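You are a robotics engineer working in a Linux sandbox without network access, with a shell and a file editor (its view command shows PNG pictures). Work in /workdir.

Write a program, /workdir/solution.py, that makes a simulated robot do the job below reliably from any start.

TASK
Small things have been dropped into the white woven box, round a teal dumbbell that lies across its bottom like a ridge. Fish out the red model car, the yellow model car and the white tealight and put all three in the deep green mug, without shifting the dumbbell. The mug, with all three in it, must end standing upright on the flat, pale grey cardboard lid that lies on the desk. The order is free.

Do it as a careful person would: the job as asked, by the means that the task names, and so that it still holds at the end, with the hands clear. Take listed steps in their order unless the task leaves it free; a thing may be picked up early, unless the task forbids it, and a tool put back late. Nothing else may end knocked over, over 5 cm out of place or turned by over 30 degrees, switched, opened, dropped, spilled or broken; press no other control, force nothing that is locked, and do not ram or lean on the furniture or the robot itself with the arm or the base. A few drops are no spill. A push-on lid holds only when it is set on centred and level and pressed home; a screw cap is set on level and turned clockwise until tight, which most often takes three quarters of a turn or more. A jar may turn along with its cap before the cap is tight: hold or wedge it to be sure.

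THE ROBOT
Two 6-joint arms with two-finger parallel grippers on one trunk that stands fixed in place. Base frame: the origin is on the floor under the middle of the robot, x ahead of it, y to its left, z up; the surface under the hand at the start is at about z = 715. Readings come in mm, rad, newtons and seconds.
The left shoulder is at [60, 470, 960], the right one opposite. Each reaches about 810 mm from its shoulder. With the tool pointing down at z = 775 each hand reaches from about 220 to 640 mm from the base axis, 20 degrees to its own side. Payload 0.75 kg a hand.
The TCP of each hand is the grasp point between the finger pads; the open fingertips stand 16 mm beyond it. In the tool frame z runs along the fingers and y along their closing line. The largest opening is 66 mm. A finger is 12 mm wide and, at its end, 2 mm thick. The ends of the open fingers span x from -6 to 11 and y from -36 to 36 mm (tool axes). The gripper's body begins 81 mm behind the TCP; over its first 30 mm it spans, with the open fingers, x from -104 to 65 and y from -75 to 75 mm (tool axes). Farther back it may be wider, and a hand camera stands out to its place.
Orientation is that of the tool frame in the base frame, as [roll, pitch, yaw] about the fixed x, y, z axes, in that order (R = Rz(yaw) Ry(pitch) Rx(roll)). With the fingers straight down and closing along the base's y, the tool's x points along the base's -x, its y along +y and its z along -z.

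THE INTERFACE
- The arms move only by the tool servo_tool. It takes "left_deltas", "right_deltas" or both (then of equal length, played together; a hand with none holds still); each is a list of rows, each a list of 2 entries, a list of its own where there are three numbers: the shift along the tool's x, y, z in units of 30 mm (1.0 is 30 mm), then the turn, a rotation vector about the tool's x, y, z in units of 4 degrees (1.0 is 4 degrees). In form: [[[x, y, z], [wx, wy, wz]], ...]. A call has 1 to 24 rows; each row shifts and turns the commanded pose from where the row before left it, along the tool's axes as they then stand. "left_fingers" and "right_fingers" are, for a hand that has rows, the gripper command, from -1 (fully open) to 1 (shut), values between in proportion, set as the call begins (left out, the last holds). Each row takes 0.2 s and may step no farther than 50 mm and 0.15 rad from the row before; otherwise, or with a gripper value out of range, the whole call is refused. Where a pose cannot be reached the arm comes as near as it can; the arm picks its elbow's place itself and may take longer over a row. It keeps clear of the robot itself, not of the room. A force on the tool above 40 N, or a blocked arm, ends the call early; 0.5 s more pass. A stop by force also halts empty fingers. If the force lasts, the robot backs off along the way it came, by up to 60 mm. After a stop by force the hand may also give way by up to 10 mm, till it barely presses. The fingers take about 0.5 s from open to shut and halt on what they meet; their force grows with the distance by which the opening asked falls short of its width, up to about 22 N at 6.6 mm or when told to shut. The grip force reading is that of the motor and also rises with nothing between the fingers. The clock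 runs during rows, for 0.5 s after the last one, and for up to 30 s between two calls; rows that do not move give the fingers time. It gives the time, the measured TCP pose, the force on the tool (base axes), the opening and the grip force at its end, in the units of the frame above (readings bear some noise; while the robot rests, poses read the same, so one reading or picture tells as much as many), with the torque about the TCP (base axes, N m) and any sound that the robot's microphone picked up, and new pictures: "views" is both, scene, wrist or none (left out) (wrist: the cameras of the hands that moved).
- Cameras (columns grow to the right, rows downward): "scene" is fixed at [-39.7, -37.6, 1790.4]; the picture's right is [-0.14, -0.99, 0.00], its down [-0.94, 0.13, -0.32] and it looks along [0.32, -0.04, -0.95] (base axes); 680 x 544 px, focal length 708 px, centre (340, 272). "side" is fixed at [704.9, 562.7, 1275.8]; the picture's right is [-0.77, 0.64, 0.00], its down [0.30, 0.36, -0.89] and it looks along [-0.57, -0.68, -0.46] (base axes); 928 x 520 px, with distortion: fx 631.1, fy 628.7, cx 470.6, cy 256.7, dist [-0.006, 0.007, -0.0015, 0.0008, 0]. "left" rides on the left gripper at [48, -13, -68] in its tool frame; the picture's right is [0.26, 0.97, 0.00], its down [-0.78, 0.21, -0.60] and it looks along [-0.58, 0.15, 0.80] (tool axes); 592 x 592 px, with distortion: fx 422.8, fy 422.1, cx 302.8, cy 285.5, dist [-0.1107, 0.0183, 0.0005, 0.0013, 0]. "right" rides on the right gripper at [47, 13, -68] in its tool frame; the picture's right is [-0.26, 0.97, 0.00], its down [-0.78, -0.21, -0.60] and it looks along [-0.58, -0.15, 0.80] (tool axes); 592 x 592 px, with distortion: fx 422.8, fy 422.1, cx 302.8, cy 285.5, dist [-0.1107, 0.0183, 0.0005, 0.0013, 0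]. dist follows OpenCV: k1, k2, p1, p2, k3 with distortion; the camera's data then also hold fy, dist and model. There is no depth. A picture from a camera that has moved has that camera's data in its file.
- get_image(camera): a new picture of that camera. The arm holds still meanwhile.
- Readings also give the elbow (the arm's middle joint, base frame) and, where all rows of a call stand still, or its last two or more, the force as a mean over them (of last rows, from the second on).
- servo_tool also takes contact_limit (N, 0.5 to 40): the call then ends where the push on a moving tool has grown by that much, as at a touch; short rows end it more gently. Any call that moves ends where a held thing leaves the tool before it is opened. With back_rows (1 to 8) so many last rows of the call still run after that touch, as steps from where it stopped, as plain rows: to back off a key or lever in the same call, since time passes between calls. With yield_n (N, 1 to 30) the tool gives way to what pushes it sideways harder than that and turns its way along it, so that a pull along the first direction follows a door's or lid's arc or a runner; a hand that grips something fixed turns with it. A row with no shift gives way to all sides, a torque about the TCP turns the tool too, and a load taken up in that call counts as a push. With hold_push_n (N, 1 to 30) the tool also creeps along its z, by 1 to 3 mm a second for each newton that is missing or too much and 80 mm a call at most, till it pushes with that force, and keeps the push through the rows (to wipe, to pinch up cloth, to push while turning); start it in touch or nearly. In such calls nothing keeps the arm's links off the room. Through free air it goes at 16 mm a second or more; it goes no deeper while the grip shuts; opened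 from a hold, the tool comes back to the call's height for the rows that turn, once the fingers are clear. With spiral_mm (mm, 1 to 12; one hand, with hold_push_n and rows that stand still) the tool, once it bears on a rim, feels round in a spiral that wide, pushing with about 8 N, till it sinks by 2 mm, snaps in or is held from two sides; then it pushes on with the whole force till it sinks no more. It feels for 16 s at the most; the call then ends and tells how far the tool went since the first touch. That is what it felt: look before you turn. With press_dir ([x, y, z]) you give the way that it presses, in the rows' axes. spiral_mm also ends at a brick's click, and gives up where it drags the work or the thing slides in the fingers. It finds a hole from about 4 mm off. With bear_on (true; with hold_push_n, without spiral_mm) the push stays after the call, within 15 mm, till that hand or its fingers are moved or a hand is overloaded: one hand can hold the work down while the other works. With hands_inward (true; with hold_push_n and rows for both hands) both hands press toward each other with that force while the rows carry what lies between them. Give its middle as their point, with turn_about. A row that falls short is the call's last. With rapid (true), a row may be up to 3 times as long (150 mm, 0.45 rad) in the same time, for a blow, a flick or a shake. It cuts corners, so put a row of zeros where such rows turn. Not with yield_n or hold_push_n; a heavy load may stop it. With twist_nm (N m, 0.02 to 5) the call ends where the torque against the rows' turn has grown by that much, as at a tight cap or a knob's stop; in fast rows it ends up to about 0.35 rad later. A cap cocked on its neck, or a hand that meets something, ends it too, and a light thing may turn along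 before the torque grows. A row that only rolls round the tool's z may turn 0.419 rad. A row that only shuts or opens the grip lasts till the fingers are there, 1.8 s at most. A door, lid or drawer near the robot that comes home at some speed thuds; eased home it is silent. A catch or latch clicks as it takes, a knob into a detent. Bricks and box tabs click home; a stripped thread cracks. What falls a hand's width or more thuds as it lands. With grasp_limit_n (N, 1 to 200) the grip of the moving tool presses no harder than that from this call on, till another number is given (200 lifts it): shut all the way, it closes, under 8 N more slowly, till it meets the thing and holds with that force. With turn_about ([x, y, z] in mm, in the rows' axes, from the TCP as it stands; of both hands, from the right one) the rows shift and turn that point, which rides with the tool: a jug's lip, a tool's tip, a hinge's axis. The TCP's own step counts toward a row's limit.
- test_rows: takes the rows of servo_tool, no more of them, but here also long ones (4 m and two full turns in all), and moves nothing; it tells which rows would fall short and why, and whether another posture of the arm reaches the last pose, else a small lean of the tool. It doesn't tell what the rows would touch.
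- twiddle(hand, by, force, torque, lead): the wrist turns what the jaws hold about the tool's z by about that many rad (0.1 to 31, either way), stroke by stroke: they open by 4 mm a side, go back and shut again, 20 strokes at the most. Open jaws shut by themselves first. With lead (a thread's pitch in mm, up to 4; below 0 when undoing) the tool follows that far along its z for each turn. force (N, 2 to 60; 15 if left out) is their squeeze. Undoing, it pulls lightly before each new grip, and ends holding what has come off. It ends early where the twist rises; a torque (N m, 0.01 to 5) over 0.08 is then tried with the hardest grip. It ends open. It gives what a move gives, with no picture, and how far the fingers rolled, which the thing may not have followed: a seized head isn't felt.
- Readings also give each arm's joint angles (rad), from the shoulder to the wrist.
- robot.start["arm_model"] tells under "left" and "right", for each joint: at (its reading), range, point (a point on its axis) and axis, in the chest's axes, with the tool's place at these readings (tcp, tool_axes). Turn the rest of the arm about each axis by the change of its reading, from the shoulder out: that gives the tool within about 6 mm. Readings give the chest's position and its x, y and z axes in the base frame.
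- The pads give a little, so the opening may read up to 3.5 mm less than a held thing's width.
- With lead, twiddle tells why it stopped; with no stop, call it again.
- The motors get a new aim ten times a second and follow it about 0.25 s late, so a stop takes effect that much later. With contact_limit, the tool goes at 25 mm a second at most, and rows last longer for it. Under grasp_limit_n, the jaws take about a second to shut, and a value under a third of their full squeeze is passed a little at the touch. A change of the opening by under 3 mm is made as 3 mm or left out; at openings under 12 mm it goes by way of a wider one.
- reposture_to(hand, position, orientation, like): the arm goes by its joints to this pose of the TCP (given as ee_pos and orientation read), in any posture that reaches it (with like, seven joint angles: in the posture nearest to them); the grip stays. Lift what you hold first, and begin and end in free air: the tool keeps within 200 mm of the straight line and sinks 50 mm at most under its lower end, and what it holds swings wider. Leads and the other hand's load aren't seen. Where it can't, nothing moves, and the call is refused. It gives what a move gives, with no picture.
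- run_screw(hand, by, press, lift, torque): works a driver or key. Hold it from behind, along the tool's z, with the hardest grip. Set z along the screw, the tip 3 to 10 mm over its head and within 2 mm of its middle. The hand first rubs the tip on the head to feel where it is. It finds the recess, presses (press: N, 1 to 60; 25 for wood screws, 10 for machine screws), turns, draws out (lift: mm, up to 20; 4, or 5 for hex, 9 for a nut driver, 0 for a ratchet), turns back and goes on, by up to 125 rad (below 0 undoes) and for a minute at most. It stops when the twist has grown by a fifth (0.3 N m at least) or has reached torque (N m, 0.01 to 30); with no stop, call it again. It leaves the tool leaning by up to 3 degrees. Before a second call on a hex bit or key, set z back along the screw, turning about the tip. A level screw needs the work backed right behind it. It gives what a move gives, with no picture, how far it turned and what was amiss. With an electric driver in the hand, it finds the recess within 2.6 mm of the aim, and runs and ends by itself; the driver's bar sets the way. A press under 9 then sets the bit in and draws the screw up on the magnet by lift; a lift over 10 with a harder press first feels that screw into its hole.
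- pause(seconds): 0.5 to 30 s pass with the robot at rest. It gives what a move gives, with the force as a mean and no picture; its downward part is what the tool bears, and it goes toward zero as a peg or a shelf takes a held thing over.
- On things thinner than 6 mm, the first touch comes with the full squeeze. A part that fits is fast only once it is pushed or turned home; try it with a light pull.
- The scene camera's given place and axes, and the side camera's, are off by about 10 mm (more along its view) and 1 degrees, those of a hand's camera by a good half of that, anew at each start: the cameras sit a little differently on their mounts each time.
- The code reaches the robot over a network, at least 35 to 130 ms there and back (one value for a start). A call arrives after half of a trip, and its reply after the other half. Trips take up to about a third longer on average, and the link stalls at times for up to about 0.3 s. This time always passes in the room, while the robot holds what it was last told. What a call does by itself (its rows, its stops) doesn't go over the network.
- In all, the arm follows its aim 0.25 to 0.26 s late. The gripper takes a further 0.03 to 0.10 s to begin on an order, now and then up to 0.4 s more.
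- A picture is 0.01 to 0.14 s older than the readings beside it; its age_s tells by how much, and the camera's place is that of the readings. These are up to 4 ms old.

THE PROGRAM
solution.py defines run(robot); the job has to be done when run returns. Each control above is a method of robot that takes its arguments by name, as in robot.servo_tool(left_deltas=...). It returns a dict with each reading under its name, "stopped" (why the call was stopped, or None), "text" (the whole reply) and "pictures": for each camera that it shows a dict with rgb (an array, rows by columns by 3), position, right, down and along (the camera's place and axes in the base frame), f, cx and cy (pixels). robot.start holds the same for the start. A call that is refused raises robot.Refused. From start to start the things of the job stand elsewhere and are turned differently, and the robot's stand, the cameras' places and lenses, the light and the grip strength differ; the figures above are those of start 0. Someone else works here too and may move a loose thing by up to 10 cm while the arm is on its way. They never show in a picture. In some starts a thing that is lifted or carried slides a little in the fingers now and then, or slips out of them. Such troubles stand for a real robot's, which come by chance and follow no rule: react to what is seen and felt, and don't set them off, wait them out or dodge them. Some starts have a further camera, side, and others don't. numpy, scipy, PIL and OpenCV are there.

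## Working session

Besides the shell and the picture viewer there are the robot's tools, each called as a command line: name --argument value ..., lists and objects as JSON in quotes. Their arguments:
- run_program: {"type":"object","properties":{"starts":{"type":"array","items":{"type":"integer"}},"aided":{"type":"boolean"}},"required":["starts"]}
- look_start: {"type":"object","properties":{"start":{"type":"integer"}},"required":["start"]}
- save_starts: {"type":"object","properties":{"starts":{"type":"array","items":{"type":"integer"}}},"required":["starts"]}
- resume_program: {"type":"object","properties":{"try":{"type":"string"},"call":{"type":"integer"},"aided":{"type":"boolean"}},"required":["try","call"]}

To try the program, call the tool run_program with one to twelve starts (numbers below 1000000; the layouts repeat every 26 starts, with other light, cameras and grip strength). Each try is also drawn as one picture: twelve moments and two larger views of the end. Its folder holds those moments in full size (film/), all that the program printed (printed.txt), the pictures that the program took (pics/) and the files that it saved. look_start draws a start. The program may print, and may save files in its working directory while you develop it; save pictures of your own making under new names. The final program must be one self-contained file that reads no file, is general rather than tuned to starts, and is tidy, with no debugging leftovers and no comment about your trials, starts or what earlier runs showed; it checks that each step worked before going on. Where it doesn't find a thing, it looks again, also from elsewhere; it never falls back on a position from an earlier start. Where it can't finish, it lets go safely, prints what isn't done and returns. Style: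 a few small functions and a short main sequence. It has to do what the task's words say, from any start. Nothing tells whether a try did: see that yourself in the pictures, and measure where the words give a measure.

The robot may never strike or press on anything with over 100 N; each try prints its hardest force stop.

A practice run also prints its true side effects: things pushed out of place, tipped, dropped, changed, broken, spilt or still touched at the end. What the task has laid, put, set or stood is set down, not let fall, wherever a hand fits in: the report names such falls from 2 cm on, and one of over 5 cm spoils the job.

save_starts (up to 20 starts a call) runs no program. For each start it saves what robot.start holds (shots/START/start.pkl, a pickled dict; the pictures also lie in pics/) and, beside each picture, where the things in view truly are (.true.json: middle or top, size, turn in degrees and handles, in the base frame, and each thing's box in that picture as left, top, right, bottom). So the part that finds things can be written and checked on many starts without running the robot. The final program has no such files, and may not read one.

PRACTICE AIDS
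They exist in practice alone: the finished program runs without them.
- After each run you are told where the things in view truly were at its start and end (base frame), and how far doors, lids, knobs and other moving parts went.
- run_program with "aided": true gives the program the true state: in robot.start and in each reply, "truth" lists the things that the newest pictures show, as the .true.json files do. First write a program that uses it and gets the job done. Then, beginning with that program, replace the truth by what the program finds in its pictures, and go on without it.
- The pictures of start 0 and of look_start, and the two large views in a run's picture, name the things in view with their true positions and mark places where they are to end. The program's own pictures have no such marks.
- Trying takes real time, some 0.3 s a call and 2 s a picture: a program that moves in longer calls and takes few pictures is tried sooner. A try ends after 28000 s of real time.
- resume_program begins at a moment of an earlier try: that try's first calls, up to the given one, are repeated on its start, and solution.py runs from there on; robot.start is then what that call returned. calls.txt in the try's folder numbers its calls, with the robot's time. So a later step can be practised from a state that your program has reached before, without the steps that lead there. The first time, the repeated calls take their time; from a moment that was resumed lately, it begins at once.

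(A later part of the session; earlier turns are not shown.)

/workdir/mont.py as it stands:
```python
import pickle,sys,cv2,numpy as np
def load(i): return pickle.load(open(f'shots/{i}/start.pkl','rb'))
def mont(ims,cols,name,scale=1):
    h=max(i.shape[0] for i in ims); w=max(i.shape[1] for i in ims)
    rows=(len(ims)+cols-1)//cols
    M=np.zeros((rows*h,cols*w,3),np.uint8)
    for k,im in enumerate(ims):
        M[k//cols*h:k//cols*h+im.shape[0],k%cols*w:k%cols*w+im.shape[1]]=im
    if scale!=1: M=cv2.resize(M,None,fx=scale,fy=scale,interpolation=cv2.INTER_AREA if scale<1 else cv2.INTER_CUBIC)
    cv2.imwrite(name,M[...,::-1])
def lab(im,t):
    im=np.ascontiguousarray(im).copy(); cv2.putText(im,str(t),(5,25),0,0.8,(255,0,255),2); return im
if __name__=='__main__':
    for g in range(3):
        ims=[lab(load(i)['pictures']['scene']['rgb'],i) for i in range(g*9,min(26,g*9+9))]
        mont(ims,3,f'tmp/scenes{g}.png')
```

```bash
cd /workdir && cat src/60_plan.py src/70_job.py src/dev_tail.py 2>/dev/null || cat dev_tail.py; cat dev.py
```

```text
# ---------------------------------------------------------------- planning

LOOSE = ("tealight", "red car", "yellow car")
FINGER = finger((0, 6, 13, 22, 33, 46, 62, 80))
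HULLS = {"tealight": np.concatenate([ring(19, -8.5, 12), ring(19, 8.5, 12)])}
HULLS["red car"] = HULLS["yellow car"] = np.concatenate(
    [grid((-30, 30), (-13, 13), (-5, 5)), grid((-18, 18), (-11, 11), (15,)), grid((-24, -19, 19, 24), (-15.5, 15.5), (-8,))])


def optimise(cost, low, high, count=2500):
    """Random search that closes in on the cheapest of the parameter rows. Returns it with its cost."""
    random, low, high = np.random.default_rng(1), np.array(low, float), np.array(high, float)
    x = random.uniform(low, high, (count, len(low)))
    for k in range(7):
        costs = cost(x)
        best = x[np.argsort(costs)[:24 >> k // 2]]
        x = np.clip(best[random.integers(len(best), size=500)] + random.normal(size=(500, len(low))) * (high - low) * 0.12 * 0.6 ** k, low, high)
        x[:len(best)] = best
    return best[0], costs.min()


def crowding(distance, comfort):
    """A cost of 1 at the comfortable distance that grows steeply below it, to 30 at a touch."""
    t = 3.4 * (1 - distance / comfort)
    return np.exp(np.minimum(t, 3.4)) * (1 + np.maximum(t - 3.4, 0))


def hand_points(arm, poses, opening):
    """Points on the fingers, and points on the gripper's body and its cameras."""
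    fingers = np.concatenate([FINGER * (1, side, 1) + vec(y=side * np.asarray(opening)[..., None] / 2) for side in (-1, 1)], -2)
    body = np.concatenate([grid((-26, 29), np.linspace(-76, 76, 9), (-80,)), grid((-26, 29), (-76, 76), (-95, -110)),
                           grid((-108, -80, -55), (-26, 0, 26), (-90, -115)), grid((46, 68), (-12, 12), (-65, -80)) + (0, arm.mount[1, 3], 0)])
    return place(poses, fingers), place(poses, body)


def strain(arm, *poses):
    """The cost of poses near or beyond the arm's limits."""
    return crowding(np.min([arm.spare(pose) for pose in poses], 0) + 1, 4)


def slope(v):
    return np.degrees(np.arcsin(np.clip(abs(v[..., 2]), 0, 1)))


def aimed(arm, target, turned, distance):
    """The pose with this turn from which the camera sees the target over the fingertips."""
    sight = (turned @ arm.mount @ shift(vec(0, -0.3, 0.95) * np.asarray(distance)[..., None]))
    return lifted(shift(target - at(sight)) @ turned)


def plan_look(arm, room, target, radius, earlier=()):
    """A steep view of what lies round the target, from another side than the earlier views."""
    def poses(x):
        return aimed(arm, target, downward(*x[:, :3].T), x[:, 3])

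    def cost(x):
        P = poses(x)
        eyes = at(P @ arm.mount)
        way = (eyes - target) / norm(eyes - target)[:, None]
        hidden = ~in_sight(room, target + ring(radius, 0, 5), eyes[:, None])
        alike = sum(np.exp(-(norm(way - (at(v.pose) - target) / norm(at(v.pose) - target)) / 0.3) ** 2) for v in earlier)
        return (strain(arm, P) + 4 * hidden.mean(1) + ((90 - slope(way)) / 30) ** 2 + 4 * alike + ((norm(eyes - target) - 220 - radius) / 120) ** 2
                + norm(arm.joints(P) - arm.joints(arm.pose)) / 150 + 2 * (norm(x[:, 1:3]) / 32) ** 8)

    return poses(optimise(cost, (-180, -32, -32, 200), (180, 32, 32, 480), 800)[0][None])[0]


def plan_grasp(arm, room, name):
    """The pose and opening with which the fingers come straight down round the thing, clear of all else."""
    thing, others = room[name], [other for other in LOOSE if other != name]

    def poses(x):
        turned = downward(*x[:, :3].T)
        return shift(at(thing)) @ turned @ shift(-vec(2.7, x[:, 3], 16.5 - x[:, 4]))

    def cost(x):
        P = poses(x)
        fingers, body = hand_points(arm, P, x[:, 5])
        closing, across = P[:, :3, 1] @ thing[:3, :3], P[:, :3, 0] @ thing[:3, :3]
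        if name == "tealight":
            askew, pitch = np.minimum(slope(closing), 90 - slope(closing)), ((90 - slope(P[:, :3, 2])) / 18) ** 2
        else:
            askew = np.degrees(np.arccos(np.minimum(abs(closing[:, 1:]).max(1), 1)))
            pitch = ((np.degrees(np.arccos(np.minimum(abs(across[:, 0]), 1))) - 21) / 10) ** 2
        tips = (fingers[..., 2] - ground(room, fingers)).min(1)
        return (crowding(gap(room, fingers, BULKY).min(1), 8) + crowding(gap(room, body, BULKY).min(1), 11)
                + crowding(gap(room, fingers, others + ["stand"]).min(1), 4) + crowding(gap(room, fingers, [name]).min(1), 4)
                + crowding(tips + 1.5, 1.5) + 0.9 * np.maximum(8 - x[:, 4], 0) + (askew / 9) ** 2 + (x[:, 3] / 5) ** 2 + pitch
                + strain(arm, P, lifted(P)) + (norm(x[:, 1:3]) / 40) ** 8 + abs(arm.joints(P)[:, 5]) / 200)

    x, least = optimise(cost, (-180, -42, -42, -7, 1, 30), (180, 42, 42, 7, 14, 62), 5000)
    return poses(x[None])[0], x[5], least


def plan_release(arm, room, name, held, opening):
    """The pose in which the thing, held at `held` in the tool's axes, fits down into the mug and may be let go."""
    rim = at(room["mug"])

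    def poses(x):
        turned = downward(*x[:, :3].T)
        return shift(rim + x[:, 3:] - at(turned @ held)) @ turned

    def cost(x):
        P = poses(x)
        fingers, body = hand_points(arm, P, opening)
        hull = place(P @ held, HULLS[name]) - rim
        radius, low = norm(hull[..., :2]), hull[..., 2].min(1)
        upright = (90 - slope((P @ held)[:, :3, 2])) / 15 if name == "tealight" else np.maximum(65 - slope((P @ held)[:, :3, 0]), 0) / 12
        return (crowding(34 - (radius - 0.35 * np.maximum(hull[..., 2], 0)).max(1), 6) + crowding(gap(room, fingers, ["mug"]).min(1), 6)
                + crowding(gap(room, np.concatenate([fingers, body], 1), ["box", "stand"]).min(1), 18) + crowding(gap(room, body, ["mug"]).min(1), 14)
                + (np.maximum(low + 25, 0) / 12) ** 2 + (np.maximum(-25 - low, 0) / 3) ** 2 + np.minimum(upright, 3) ** 2 + (norm(x[:, 3:5]) / 8) ** 2
                + strain(arm, P, lifted(P)) + (norm(x[:, 1:3]) / 44) ** 8 + norm(arm.joints(P) - arm.joints(arm.pose)) / 150)

    x, least = optimise(cost, (-180, -45, -45, -10, -10, -12), (180, 45, 45, 10, 10, 45))
    return poses(x[None])[0], least


def plan_pinch(arm, room, goal, tried):
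    """The pose that takes the mug's wall from above, away from its handle, its contents and the places tried before."""
    def poses(x):
        side = np.where(x[:, 1] > 0, 90, -90)
        return room["mug"] @ turn("z", x[:, 0]) @ shift(vec(36.5 + x[:, 3], 0, 2 - 12 * np.cos(np.radians(x[:, 2])))) @ downward(side) @ turn("y", x[:, 2]) @ shift(vec(-2.7))

    def cost(x):
        P = poses(x)
        there = shift(goal - at(room["mug"])) @ P
        fingers, body = hand_points(arm, P, 28)
        hand = np.concatenate([fingers, body], 1)
        return (crowding(gap(room, fingers, ["mug"]).min(1), 6) + crowding(gap(room, hand, ["box", "stand"]).min(1), 20)
                + crowding(gap(room, fingers, LOOSE + ("stand",)).min(1) + 3, 7) + ((abs(x[:, 0]) - 110) / 50) ** 4 + (x[:, 2] / 15) ** 2
                + sum(8 * np.exp(-(norm(at(P) - at(T)) / 25) ** 2) for T in tried) + strain(arm, P, lifted(P), there, lifted(there))
                + abs(arm.joints(P)[:, 5]) / 200)

    return poses(optimise(cost, (-180, -1, -25, 0), (180, 1, 25, 5), 1000)[0][None])[0]


# ---------------------------------------------------------------- the steps of the job

DESK_SPOTS = grid((310, 530), (-450, -250, -50, 150, 350, 550), (DESK + 15,))
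# turn of the hand, its lean outward and sideways, and the camera's distance
CALIBRATION_VIEWS = [(0, 10, 0, 400), (50, 0, 10, 300), (110, 5, 15, 330), (140, -10, 15, 270), (80, -20, -5, 380), (20, -15, 20, 290),
                     (-30, 5, -20, 330), (-60, 5, -5, 260), (-100, -15, -15, 380), (-140, -15, -5, 290), (-80, -12, 10, 340)]


def nearer(arms, point):
    return arms[0] if point[1] > -170 else arms[1]


def look_at(arm, room, target, radius, count=2):
    views = []
    for _ in range(count):
        arm.travel(plan_look(arm, room, target, radius, views))
        views.append(arm.look())
    return views


def look_round(arm, target):
    """Views of the target with the joints in many different postures."""
    outward, mirror = turn("z", bearing(target - arm.shoulder)), np.sign(arm.shoulder[1])
    for yaw, out, side, distance in CALIBRATION_VIEWS:
        pose = aimed(arm, target, outward @ downward(yaw * mirror, out, side * mirror), distance)
        poses = shift(-np.arange(0, 300, 15)[:, None] * outward[:3, 0]) @ pose
        if (arm.spare(poses) > 0).any() and arm.travel(poses[np.argmax(arm.spare(poses) > 0)]):
            yield arm.look()


def glimpse_dumbbell(robot, arms, room):
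    for arm in arms:
        arm.grip(66)
        arm.park()
    overviews = (look_at(nearer(arms, spot), room, spot, 180, 1) for spot in DESK_SPOTS[np.argsort(abs(DESK_SPOTS[:, 1]))])
    for views in itertools.chain([[View(robot.get_image(camera="scene")["pictures"]["scene"])]], overviews):
        for spot in colour_spots(views, "dumbbell", DESK + 50, (45, 140)):
            return spot
    raise Failed("the dumbbell was not found")


def survey(robot, arms, room):
    """Calibrates both arms on the box and its surroundings, and finds the things of the job."""
    spot, views = glimpse_dumbbell(robot, arms, room), []
    for attempt in range(2):
        views += look_round(arms[1], spot + (70, -150, 40 * attempt))
        views += look_round(arms[0], spot + (0, 0, 40 * attempt - 25))
        points, sound = calibrate(arms, views)
        if sound:
            break
    else:
        raise Failed("the hand cameras could not be calibrated")
    own = [view for view in views if view.arm is arms[0]]
    spot = min(colour_spots(own, "dumbbell", DESK + 45, (80, 130)) or [spot], key=lambda other: norm(other - spot))
    starts = shift(vec(*spot[:2], DESK + 41)) @ turn("z", np.arange(0, 180, 15))
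    room["dumbbell"], _ = fit_solid(silhouettes(own, room, "dumbbell", spot), "dumbbell", starts, (40, 40, 5, 1, 1, 30))
    room["box"] = find_box(room["dumbbell"], points)
    for name, seen, centre, radius in [(name, own, at(room["box"]), 175) for name in LOOSE] + [("mug", views[::2], vec(400, -100), 330)]:
        pose = FINDERS[name](seen, room, name, centre, radius)
        if pose is not None:
            room[name] = pose


def locate(arms, room, name, hint=None, by=None):
    """Looks for a thing where it was last, then in the box, then all over the desk."""
    last = room.pop(name, None)
    hints = [spot for spot in (hint, None if last is None else at(last)) if spot is not None][:1]
    inside = list(place(room["box"], grid((0,), (-80, 80), (20,)))) + list(place(room["box"], grid((-60, 60), (-90, 90), (20,))))
    outside = sorted(DESK_SPOTS, key=lambda spot: norm(spot - (hints + [vec(350, -350)])[0]))
    for spot in hints + inside * (name in LOOSE) + outside:
        views = look_at(by or nearer(arms, spot), room, spot, 50 if name in LOOSE and in_box(room, spot) else 120)
        pose = FINDERS[name](views, room, name, spot, 170)
        if pose is not None and norm((at(pose) - spot)[:2]) > 60:
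            closer = look_at(by or nearer(arms, at(pose)), room, at(pose), 120 if name == "lid" else 35)
            pose = FINDERS[name](closer, room, name, at(pose), 30)
        if pose is not None:
            room[name] = pose
            return
    raise Failed(f"the {name} was not found")


def holds(arm):
    return arm.opening > 10


def pick(arm, room, name, grasp, opening):
    """Takes the thing and lifts it clear. Returns its pose in the tool's axes, or None."""
    arm.travel(lifted(grasp))
    arm.grip(opening)
    if not (arm.reach(lifted(grasp), within=4) and arm.reach(shift(55 * UP) @ grasp, 25, within=2)):
        return None
    pose = recheck(arm.look(), room, name)
    if pose is None or norm(at(pose) - at(room[name])) > 8:
        return None
    grasp, room[name] = shift((at(pose) - at(room[name])) * (1, 1, 0)) @ grasp, pose
    if not (arm.reach(shift(25 * UP) @ grasp, 15) and arm.reach(shift(5 * UP) @ grasp, 10) and arm.move(shift(-2.5 * UP) @ grasp, 4)):
        return None
    arm.grip(0)
    held = inv(arm.pose) @ pose
    held[1, 3] = 0
    if not holds(arm):
        arm.grip(opening)
        return None
    return held if arm.reach(shift(30 * UP) @ grasp, 10, within=6) and holds(arm) and arm.rise() and holds(arm) else None


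def drop_in(arms, arm, room, name, held):
    """Lowers the held thing into the mug and lets go. False if it was lost on the way."""
    opening = max(arm.opening + 8, 37)
    for _ in range(6):
        if not holds(arm):
            return False
        held = in_hand(arm.look(), room, name, held)
        release, cost = plan_release(arm, room, name, held, opening)
        if not (arm.travel(lifted(release)) and arm.reach(shift(42 * UP) @ release, 25)):
            continue
        view = arm.look()
        now, mug = in_hand(view, room, name, held), recheck(view, room, "mug")
        if mug is None:
            locate(arms, room, "mug", by=arm)
            continue
        moved, room["mug"] = at(mug) - at(room["mug"]), mug
        if max(norm(moved) / 3, norm(at(now) - at(held)), 30 * norm(np.cross(now[:3, 0], held[:3, 0]))) > 4:
            continue
        release = shift(moved * (1, 1, 0)) @ release
        if arm.reach(shift(16 * UP) @ release, 10) and holds(arm):
            arm.reach(release, 6, within=3)
            arm.grip(opening)
            return arm.rise()
    raise Failed(f"the {name} could not be lowered into the mug")


def lies_in_mug(views, room, name):
    """Whether the views show the thing down in the mug; its place there is noted."""
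    rim = at(room["mug"])
    if name == "tealight":
        return find_tealight(views, room, name, rim, 24) is not None
    through = [view.mask(name) & (norm(view.lift(grid(*map(range, view.rgb.shape[:2]))[:, ::-1], rim[2]) - rim) < 34).reshape(view.rgb.shape[:2]) for view in views]
    return any(mask.sum() > 40 * view.scale(rim) ** 2 for mask, view in zip(through, views))


def fetch(arms, room, name):
    """Gets one thing into the mug, from wherever it lies or comes to lie."""
    if name not in room:
        locate(arms, room, name)
    for _ in range(8):
        arm = nearer(arms, at(room[name]))
        grasp, opening, cost = plan_grasp(arm, room, name)
        held = pick(arm, room, name, grasp, opening)
        if held is not None:
            del room[name]
            drop_in(arms, arm, room, name, held)
            below = vec(*at(arm.pose)[:2], DESK + 20)
            arm.grip(66)
            if lies_in_mug(look_at(arm, room, at(room["mug"]) - 55 * UP, 15), room, name):
                return
        else:
            below = None
            arm.rise()
            arm.grip(66)
        locate(arms, room, name, below)
    raise Failed(f"the {name} could not be got into the mug")


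def set_down(arm, goal):
    """Lowers the load toward the goal and on, until something takes its weight."""
    arm.reach(shift(8 * UP) @ goal, 8, within=2, slack=45)
    heights = []
    while len(heights) < 16 and (len(heights) < 5 or heights[-5] - heights[-1] > 3):
        arm.move(shift(-4 * UP) @ shift((at(goal) - at(arm.pose)) * (0.5, 0.5, 0)) @ shift(at(arm.pose) - at(goal)) @ goal, slack=45)
        heights.append(arm.pose[2, 3])


def carry_mug(arms, room, goal, tried):
    """Takes the mug by its wall and stands it so that the middle of its rim comes to the goal."""
    arm = arms[1]
    pinch = plan_pinch(arm, room, goal, tried)
    arm.travel(lifted(pinch))
    arm.grip(28)
    mug = recheck(arm.look(), room, "mug") if arm.reach(shift(55 * UP) @ pinch, 25) else None
    if mug is None or norm(at(mug) - at(room["mug"])) > 12:
        return
    pinch, room["mug"] = shift(at(mug) - at(room["mug"])) @ pinch, mug
    if arm.reach(shift(30 * UP) @ pinch, 12) and arm.reach(pinch, 8, within=2):
        arm.grip(0)
        there = shift(goal - at(mug)) @ pinch
        height = max(pinch[2, 3] + 30, there[2, 3] + 23)
        for part in np.linspace(0, 1, int(norm(at(there) - at(pinch)) / 70) + 2):
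            way = vec(*(at(pinch) + part * (at(there) - at(pinch)))[:2], height)
            if arm.opening < 1.5 or not arm.reach(shift(way - at(pinch)) @ pinch, 12, within=3, slack=45):
                break
        else:
            set_down(arm, there)
        room["mug"] = shift(at(arm.pose) - at(pinch)) @ mug
        arm.grip(28)
    else:
        tried.append(pinch)
    arm.rise()


def stand_on_lid(arms, room):
    tried = []
    for _ in range(5):
        arms[1].grip(66)
        for name in ("lid", "mug"):
            locate(arms, room, name, by=arms[1])
        x, y, _ = local(room["lid"], at(room["mug"]))
        if abs(x) < 42 and abs(y) < 57:
            return
        carry_mug(arms, room, at(room["lid"]) * (1, 1, 0) + (DESK + 108) * UP, tried)
    raise Failed("the mug could not be stood on the lid")


def run(robot):
    arms = [Arm(robot, "left"), Arm(robot, "right")]
    arms[0].other, arms[1].other = arms[::-1]
    room = {"stand": np.eye(4)}
    try:
        survey(robot, arms, room)
        if "mug" not in room:
            locate(arms, room, "mug")
        for name in LOOSE:
            fetch(arms, room, name)
        stand_on_lid(arms, room)
    except Failed as failure:
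        print("Not done:", failure)
    for arm in arms:
        arm.park()


# ======== dev tail
import pickle, time, traceback
np.set_printoptions(precision=1, suppress=True, linewidth=250)
_T = dict(depth=0, views=[], truth={}, now=0.0, calls=[])
def _say(*a): print('%5.0f' % _T['now'], ' ' * _T['depth'], *a, file=open('trace.txt', 'a'))
def _d(v):
    if isinstance(v, View): return 'v%s' % getattr(v, 'n', '?')
    if isinstance(v, Arm): return v.side[0].upper()
    if isinstance(v, np.ndarray) and v.shape == (4, 4):
        z = v[:3, 2]
        if z[2] < -0.6: return '<%s y%.0f l%.0f,%.0f>' % (at(v), bearing(-v[:3, 0]), *np.degrees(np.arctan2(-z[:2], -z[2])))
        return '<%s y%.0f t%.0f sx%.0f>' % (at(v), bearing(v[:3, 0]), np.degrees(np.arccos(np.clip(z[2], -1, 1))), slope(v[:3, 0]))
    if isinstance(v, np.ndarray): return str(v) if v.size < 7 else 'arr%d' % len(v)
    if isinstance(v, (float, np.floating)): return '%.2f' % v
    if isinstance(v, (list, tuple)): return '(' + ' '.join(_d(x) for x in v[:4]) + ('..' if len(v) > 4 else '') + ')'
    if isinstance(v, dict) or v.__class__.__name__ in ('Spy',): return ''
    return str(v)
def _truth(name):
    key = {'red car': 'model car', 'yellow car': 'model car', 'lid': 'box lid'}.get(name, name); o = []
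    for t in _T['truth'].get(key, []):
        c = np.array(t['centre'])
        if key == 'mug': c = c + [-19 * np.cos(np.radians(t['yaw'])), -19 * np.sin(np.radians(t['yaw'])), 48]
        o.append('%s y%.0f t%.0f' % (c, t['yaw'], t['tilt']))
    return 'TRUE ' + ' ; '.join(o) if o else ''
def _freeze(v):
    if isinstance(v, View): return ('view', v.n)
    if isinstance(v, Arm): return ('arm', v.side, v.reading)
    if isinstance(v, dict): return {k: _freeze(x) for k, x in v.items()}
    if isinstance(v, (list, tuple)): return [_freeze(x) for x in v]
    return v if isinstance(v, (np.ndarray, str, int, float, type(None))) else None
def _wrap(fn, enter=False, keep=False, short=False):
    f = globals()[fn]
    def g(*a, **k):
        name = next((x for x in a if isinstance(x, str)), 'mug' if 'mug' in fn or fn == 'set_down' else '')
        tag = ''
        if keep: _T['calls'].append((fn, _freeze(a))); tag = '#%d' % (len(_T['calls']) - 1)
        if enter: _say('>', fn + tag, *[_d(x) for x in a])
        _T['depth'] += 1; t = time.process_time()
        try: r = f(*a, **k)
        finally: _T['depth'] -= 1
        if short: _say(fn, _d(r))
        else: _say('<' if enter else '', fn + tag, *([] if enter else [_d(x) for x in a]), '->', _d(r), '%.0fs' % (time.process_time() - t), _truth(name) if not fn.startswith('plan') else '')
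        return r
    globals()[fn] = g
    for n, x in FINDERS.items():
        if x is f: FINDERS[n] = g
for _f in ('survey', 'locate', 'pick', 'drop_in', 'fetch', 'carry_mug', 'set_down', 'stand_on_lid', 'rake'):
    if _f in globals(): _wrap(_f, True)
for _f in ('find_car', 'find_tealight', 'find_mug', 'find_lid', 'recheck', 'in_hand', 'lies_in_mug', 'plan_grasp', 'plan_release', 'plan_pinch', 'plan_rake', 'find_box', 'calibrate'):
    if _f in globals(): _wrap(_f, keep=True)
for _f in ('fit_solid', 'find_outline', 'glimpse_dumbbell'): _wrap(_f, short=True)
_init, _reach, _grip, _move = View.__init__, Arm.reach, Arm.grip, Arm.move
def _vinit(s, picture, arm=None):
    _init(s, picture, arm); s.n = len(_T['views']); _T['views'].append(s); s.truth = dict(_T['truth'])
def _vreach(s, goal, *a, **k):
    n = _T.get('n', 0); r = _reach(s, goal, *a, **k)
    _say('  reach', _d(goal), r, 'err', at(s.pose) - at(goal), 'lag', s.lag, 'n', _T['n'] - n, 'w', s.opening); return r
def _vgrip(s, w):
    _grip(s, w); _say('  grip %.0f' % w, '->', s.opening, 'at', at(s.pose), 'lag', s.lag)
View.__init__, Arm.reach, Arm.grip = _vinit, _vreach, _vgrip
class Spy:
    def __init__(s, robot): s.robot, s.start = robot, robot.start
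    def __getattr__(s, n):
        f = getattr(s.robot, n)
        if not callable(f) or isinstance(f, type): return f
        def g(**k):
            r = f(**k); _T['now'] = r.get('time_s', _T['now']); _T['n'] = _T.get('n', 0) + 1
            if r.get('stopped'): _say('!! STOP', r['stopped'][:120], 'call', _T['n'])
            if r.get('truth'):
                new = {}
                for t in r['truth']: new.setdefault(t['name'], []).append(t)
                _T['truth'] = new
            return r
        return g
_run = run
def run(robot):
    try: _run(Spy(robot))
    except Exception: _say(traceback.format_exc()); print(traceback.format_exc()[-400:])
    V = [dict({k: x for k, x in v.__dict__.items() if k in ('K', 'pose', 'side', 'joints', 'opening', 'n', 'truth')}, rgb=cv2.imencode('.png', v.rgb)[1]) for v in _T['views']]
    arms = {v.arm.side: (v.arm.offsets, v.arm.mount) for v in _T['views'] if v.arm}
    st = {k: v for k, v in robot.start.items() if k != 'text'}
    st['pictures'] = {k: {a: b for a, b in p.items() if a != 'rgb'} for k, p in st['pictures'].items()}
    pickle.dump(dict(views=V, arms=arms, start=st, calls=_T['calls']), open('log.pkl', 'wb'))
import pickle,glob,types,sys,time,json
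src=''.join(open(f).read() for f in sorted(glob.glob('/workdir/src/[0-9]*.py')))
open('/workdir/tmp/built.py','w').write(src); sys.path.insert(0,'/workdir/tmp')
from built import *
import built
from mont import mont,lab
np.set_printoptions(precision=1,suppress=True,linewidth=220)
S8=(0,2,4,8,11,15,17,20)
def mkview(d):
    v=View.__new__(View); v.__dict__.update(d); v.rgb=cv2.imdecode(d["rgb"],1); v.arm=None; return v
def load8(s,run='008'):
    L=pickle.load(open(f'/workdir/runs/{run}_start{s}/log.pkl','rb'))
    rb=types.SimpleNamespace(start=L['start']); arms={h:Arm(rb,h) for h in('left','right')}
    V=[mkview(d) for d in L['views']]
    return arms,V,L['start']
def true(s,name):
    from truth import things
    return [t for t in things(s%26) if t['name']==name]
def cal8(s):
    arms,V,st=load8(s); C,P=pickle.load(open('/workdir/tmp/cal8.pkl','rb'))[s]
    for h,a in arms.items(): a.offsets,a.mount=C[h]
    for v in V:
        if v.tag!='scene': v.arm=a=arms[v.side]; v.pose=a.forward(v.joints+a.offsets)@a.mount
    return arms,V,P
def crop(v,X,r=45,n=220):
    X=np.array(X,float); c=v.project(X); d=(X-at(v.pose))@v.pose[:3,2]; k=n/2/(r*v.K[0,0]/d)
    return cv2.warpAffine(v.rgb,np.array([[k,0,n/2-k*c[0]],[0,k,n/2-k*c[1]]]),(n,n),flags=cv2.INTER_CUBIC),lambda P:(v.project(P)-c)*k+n/2
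```

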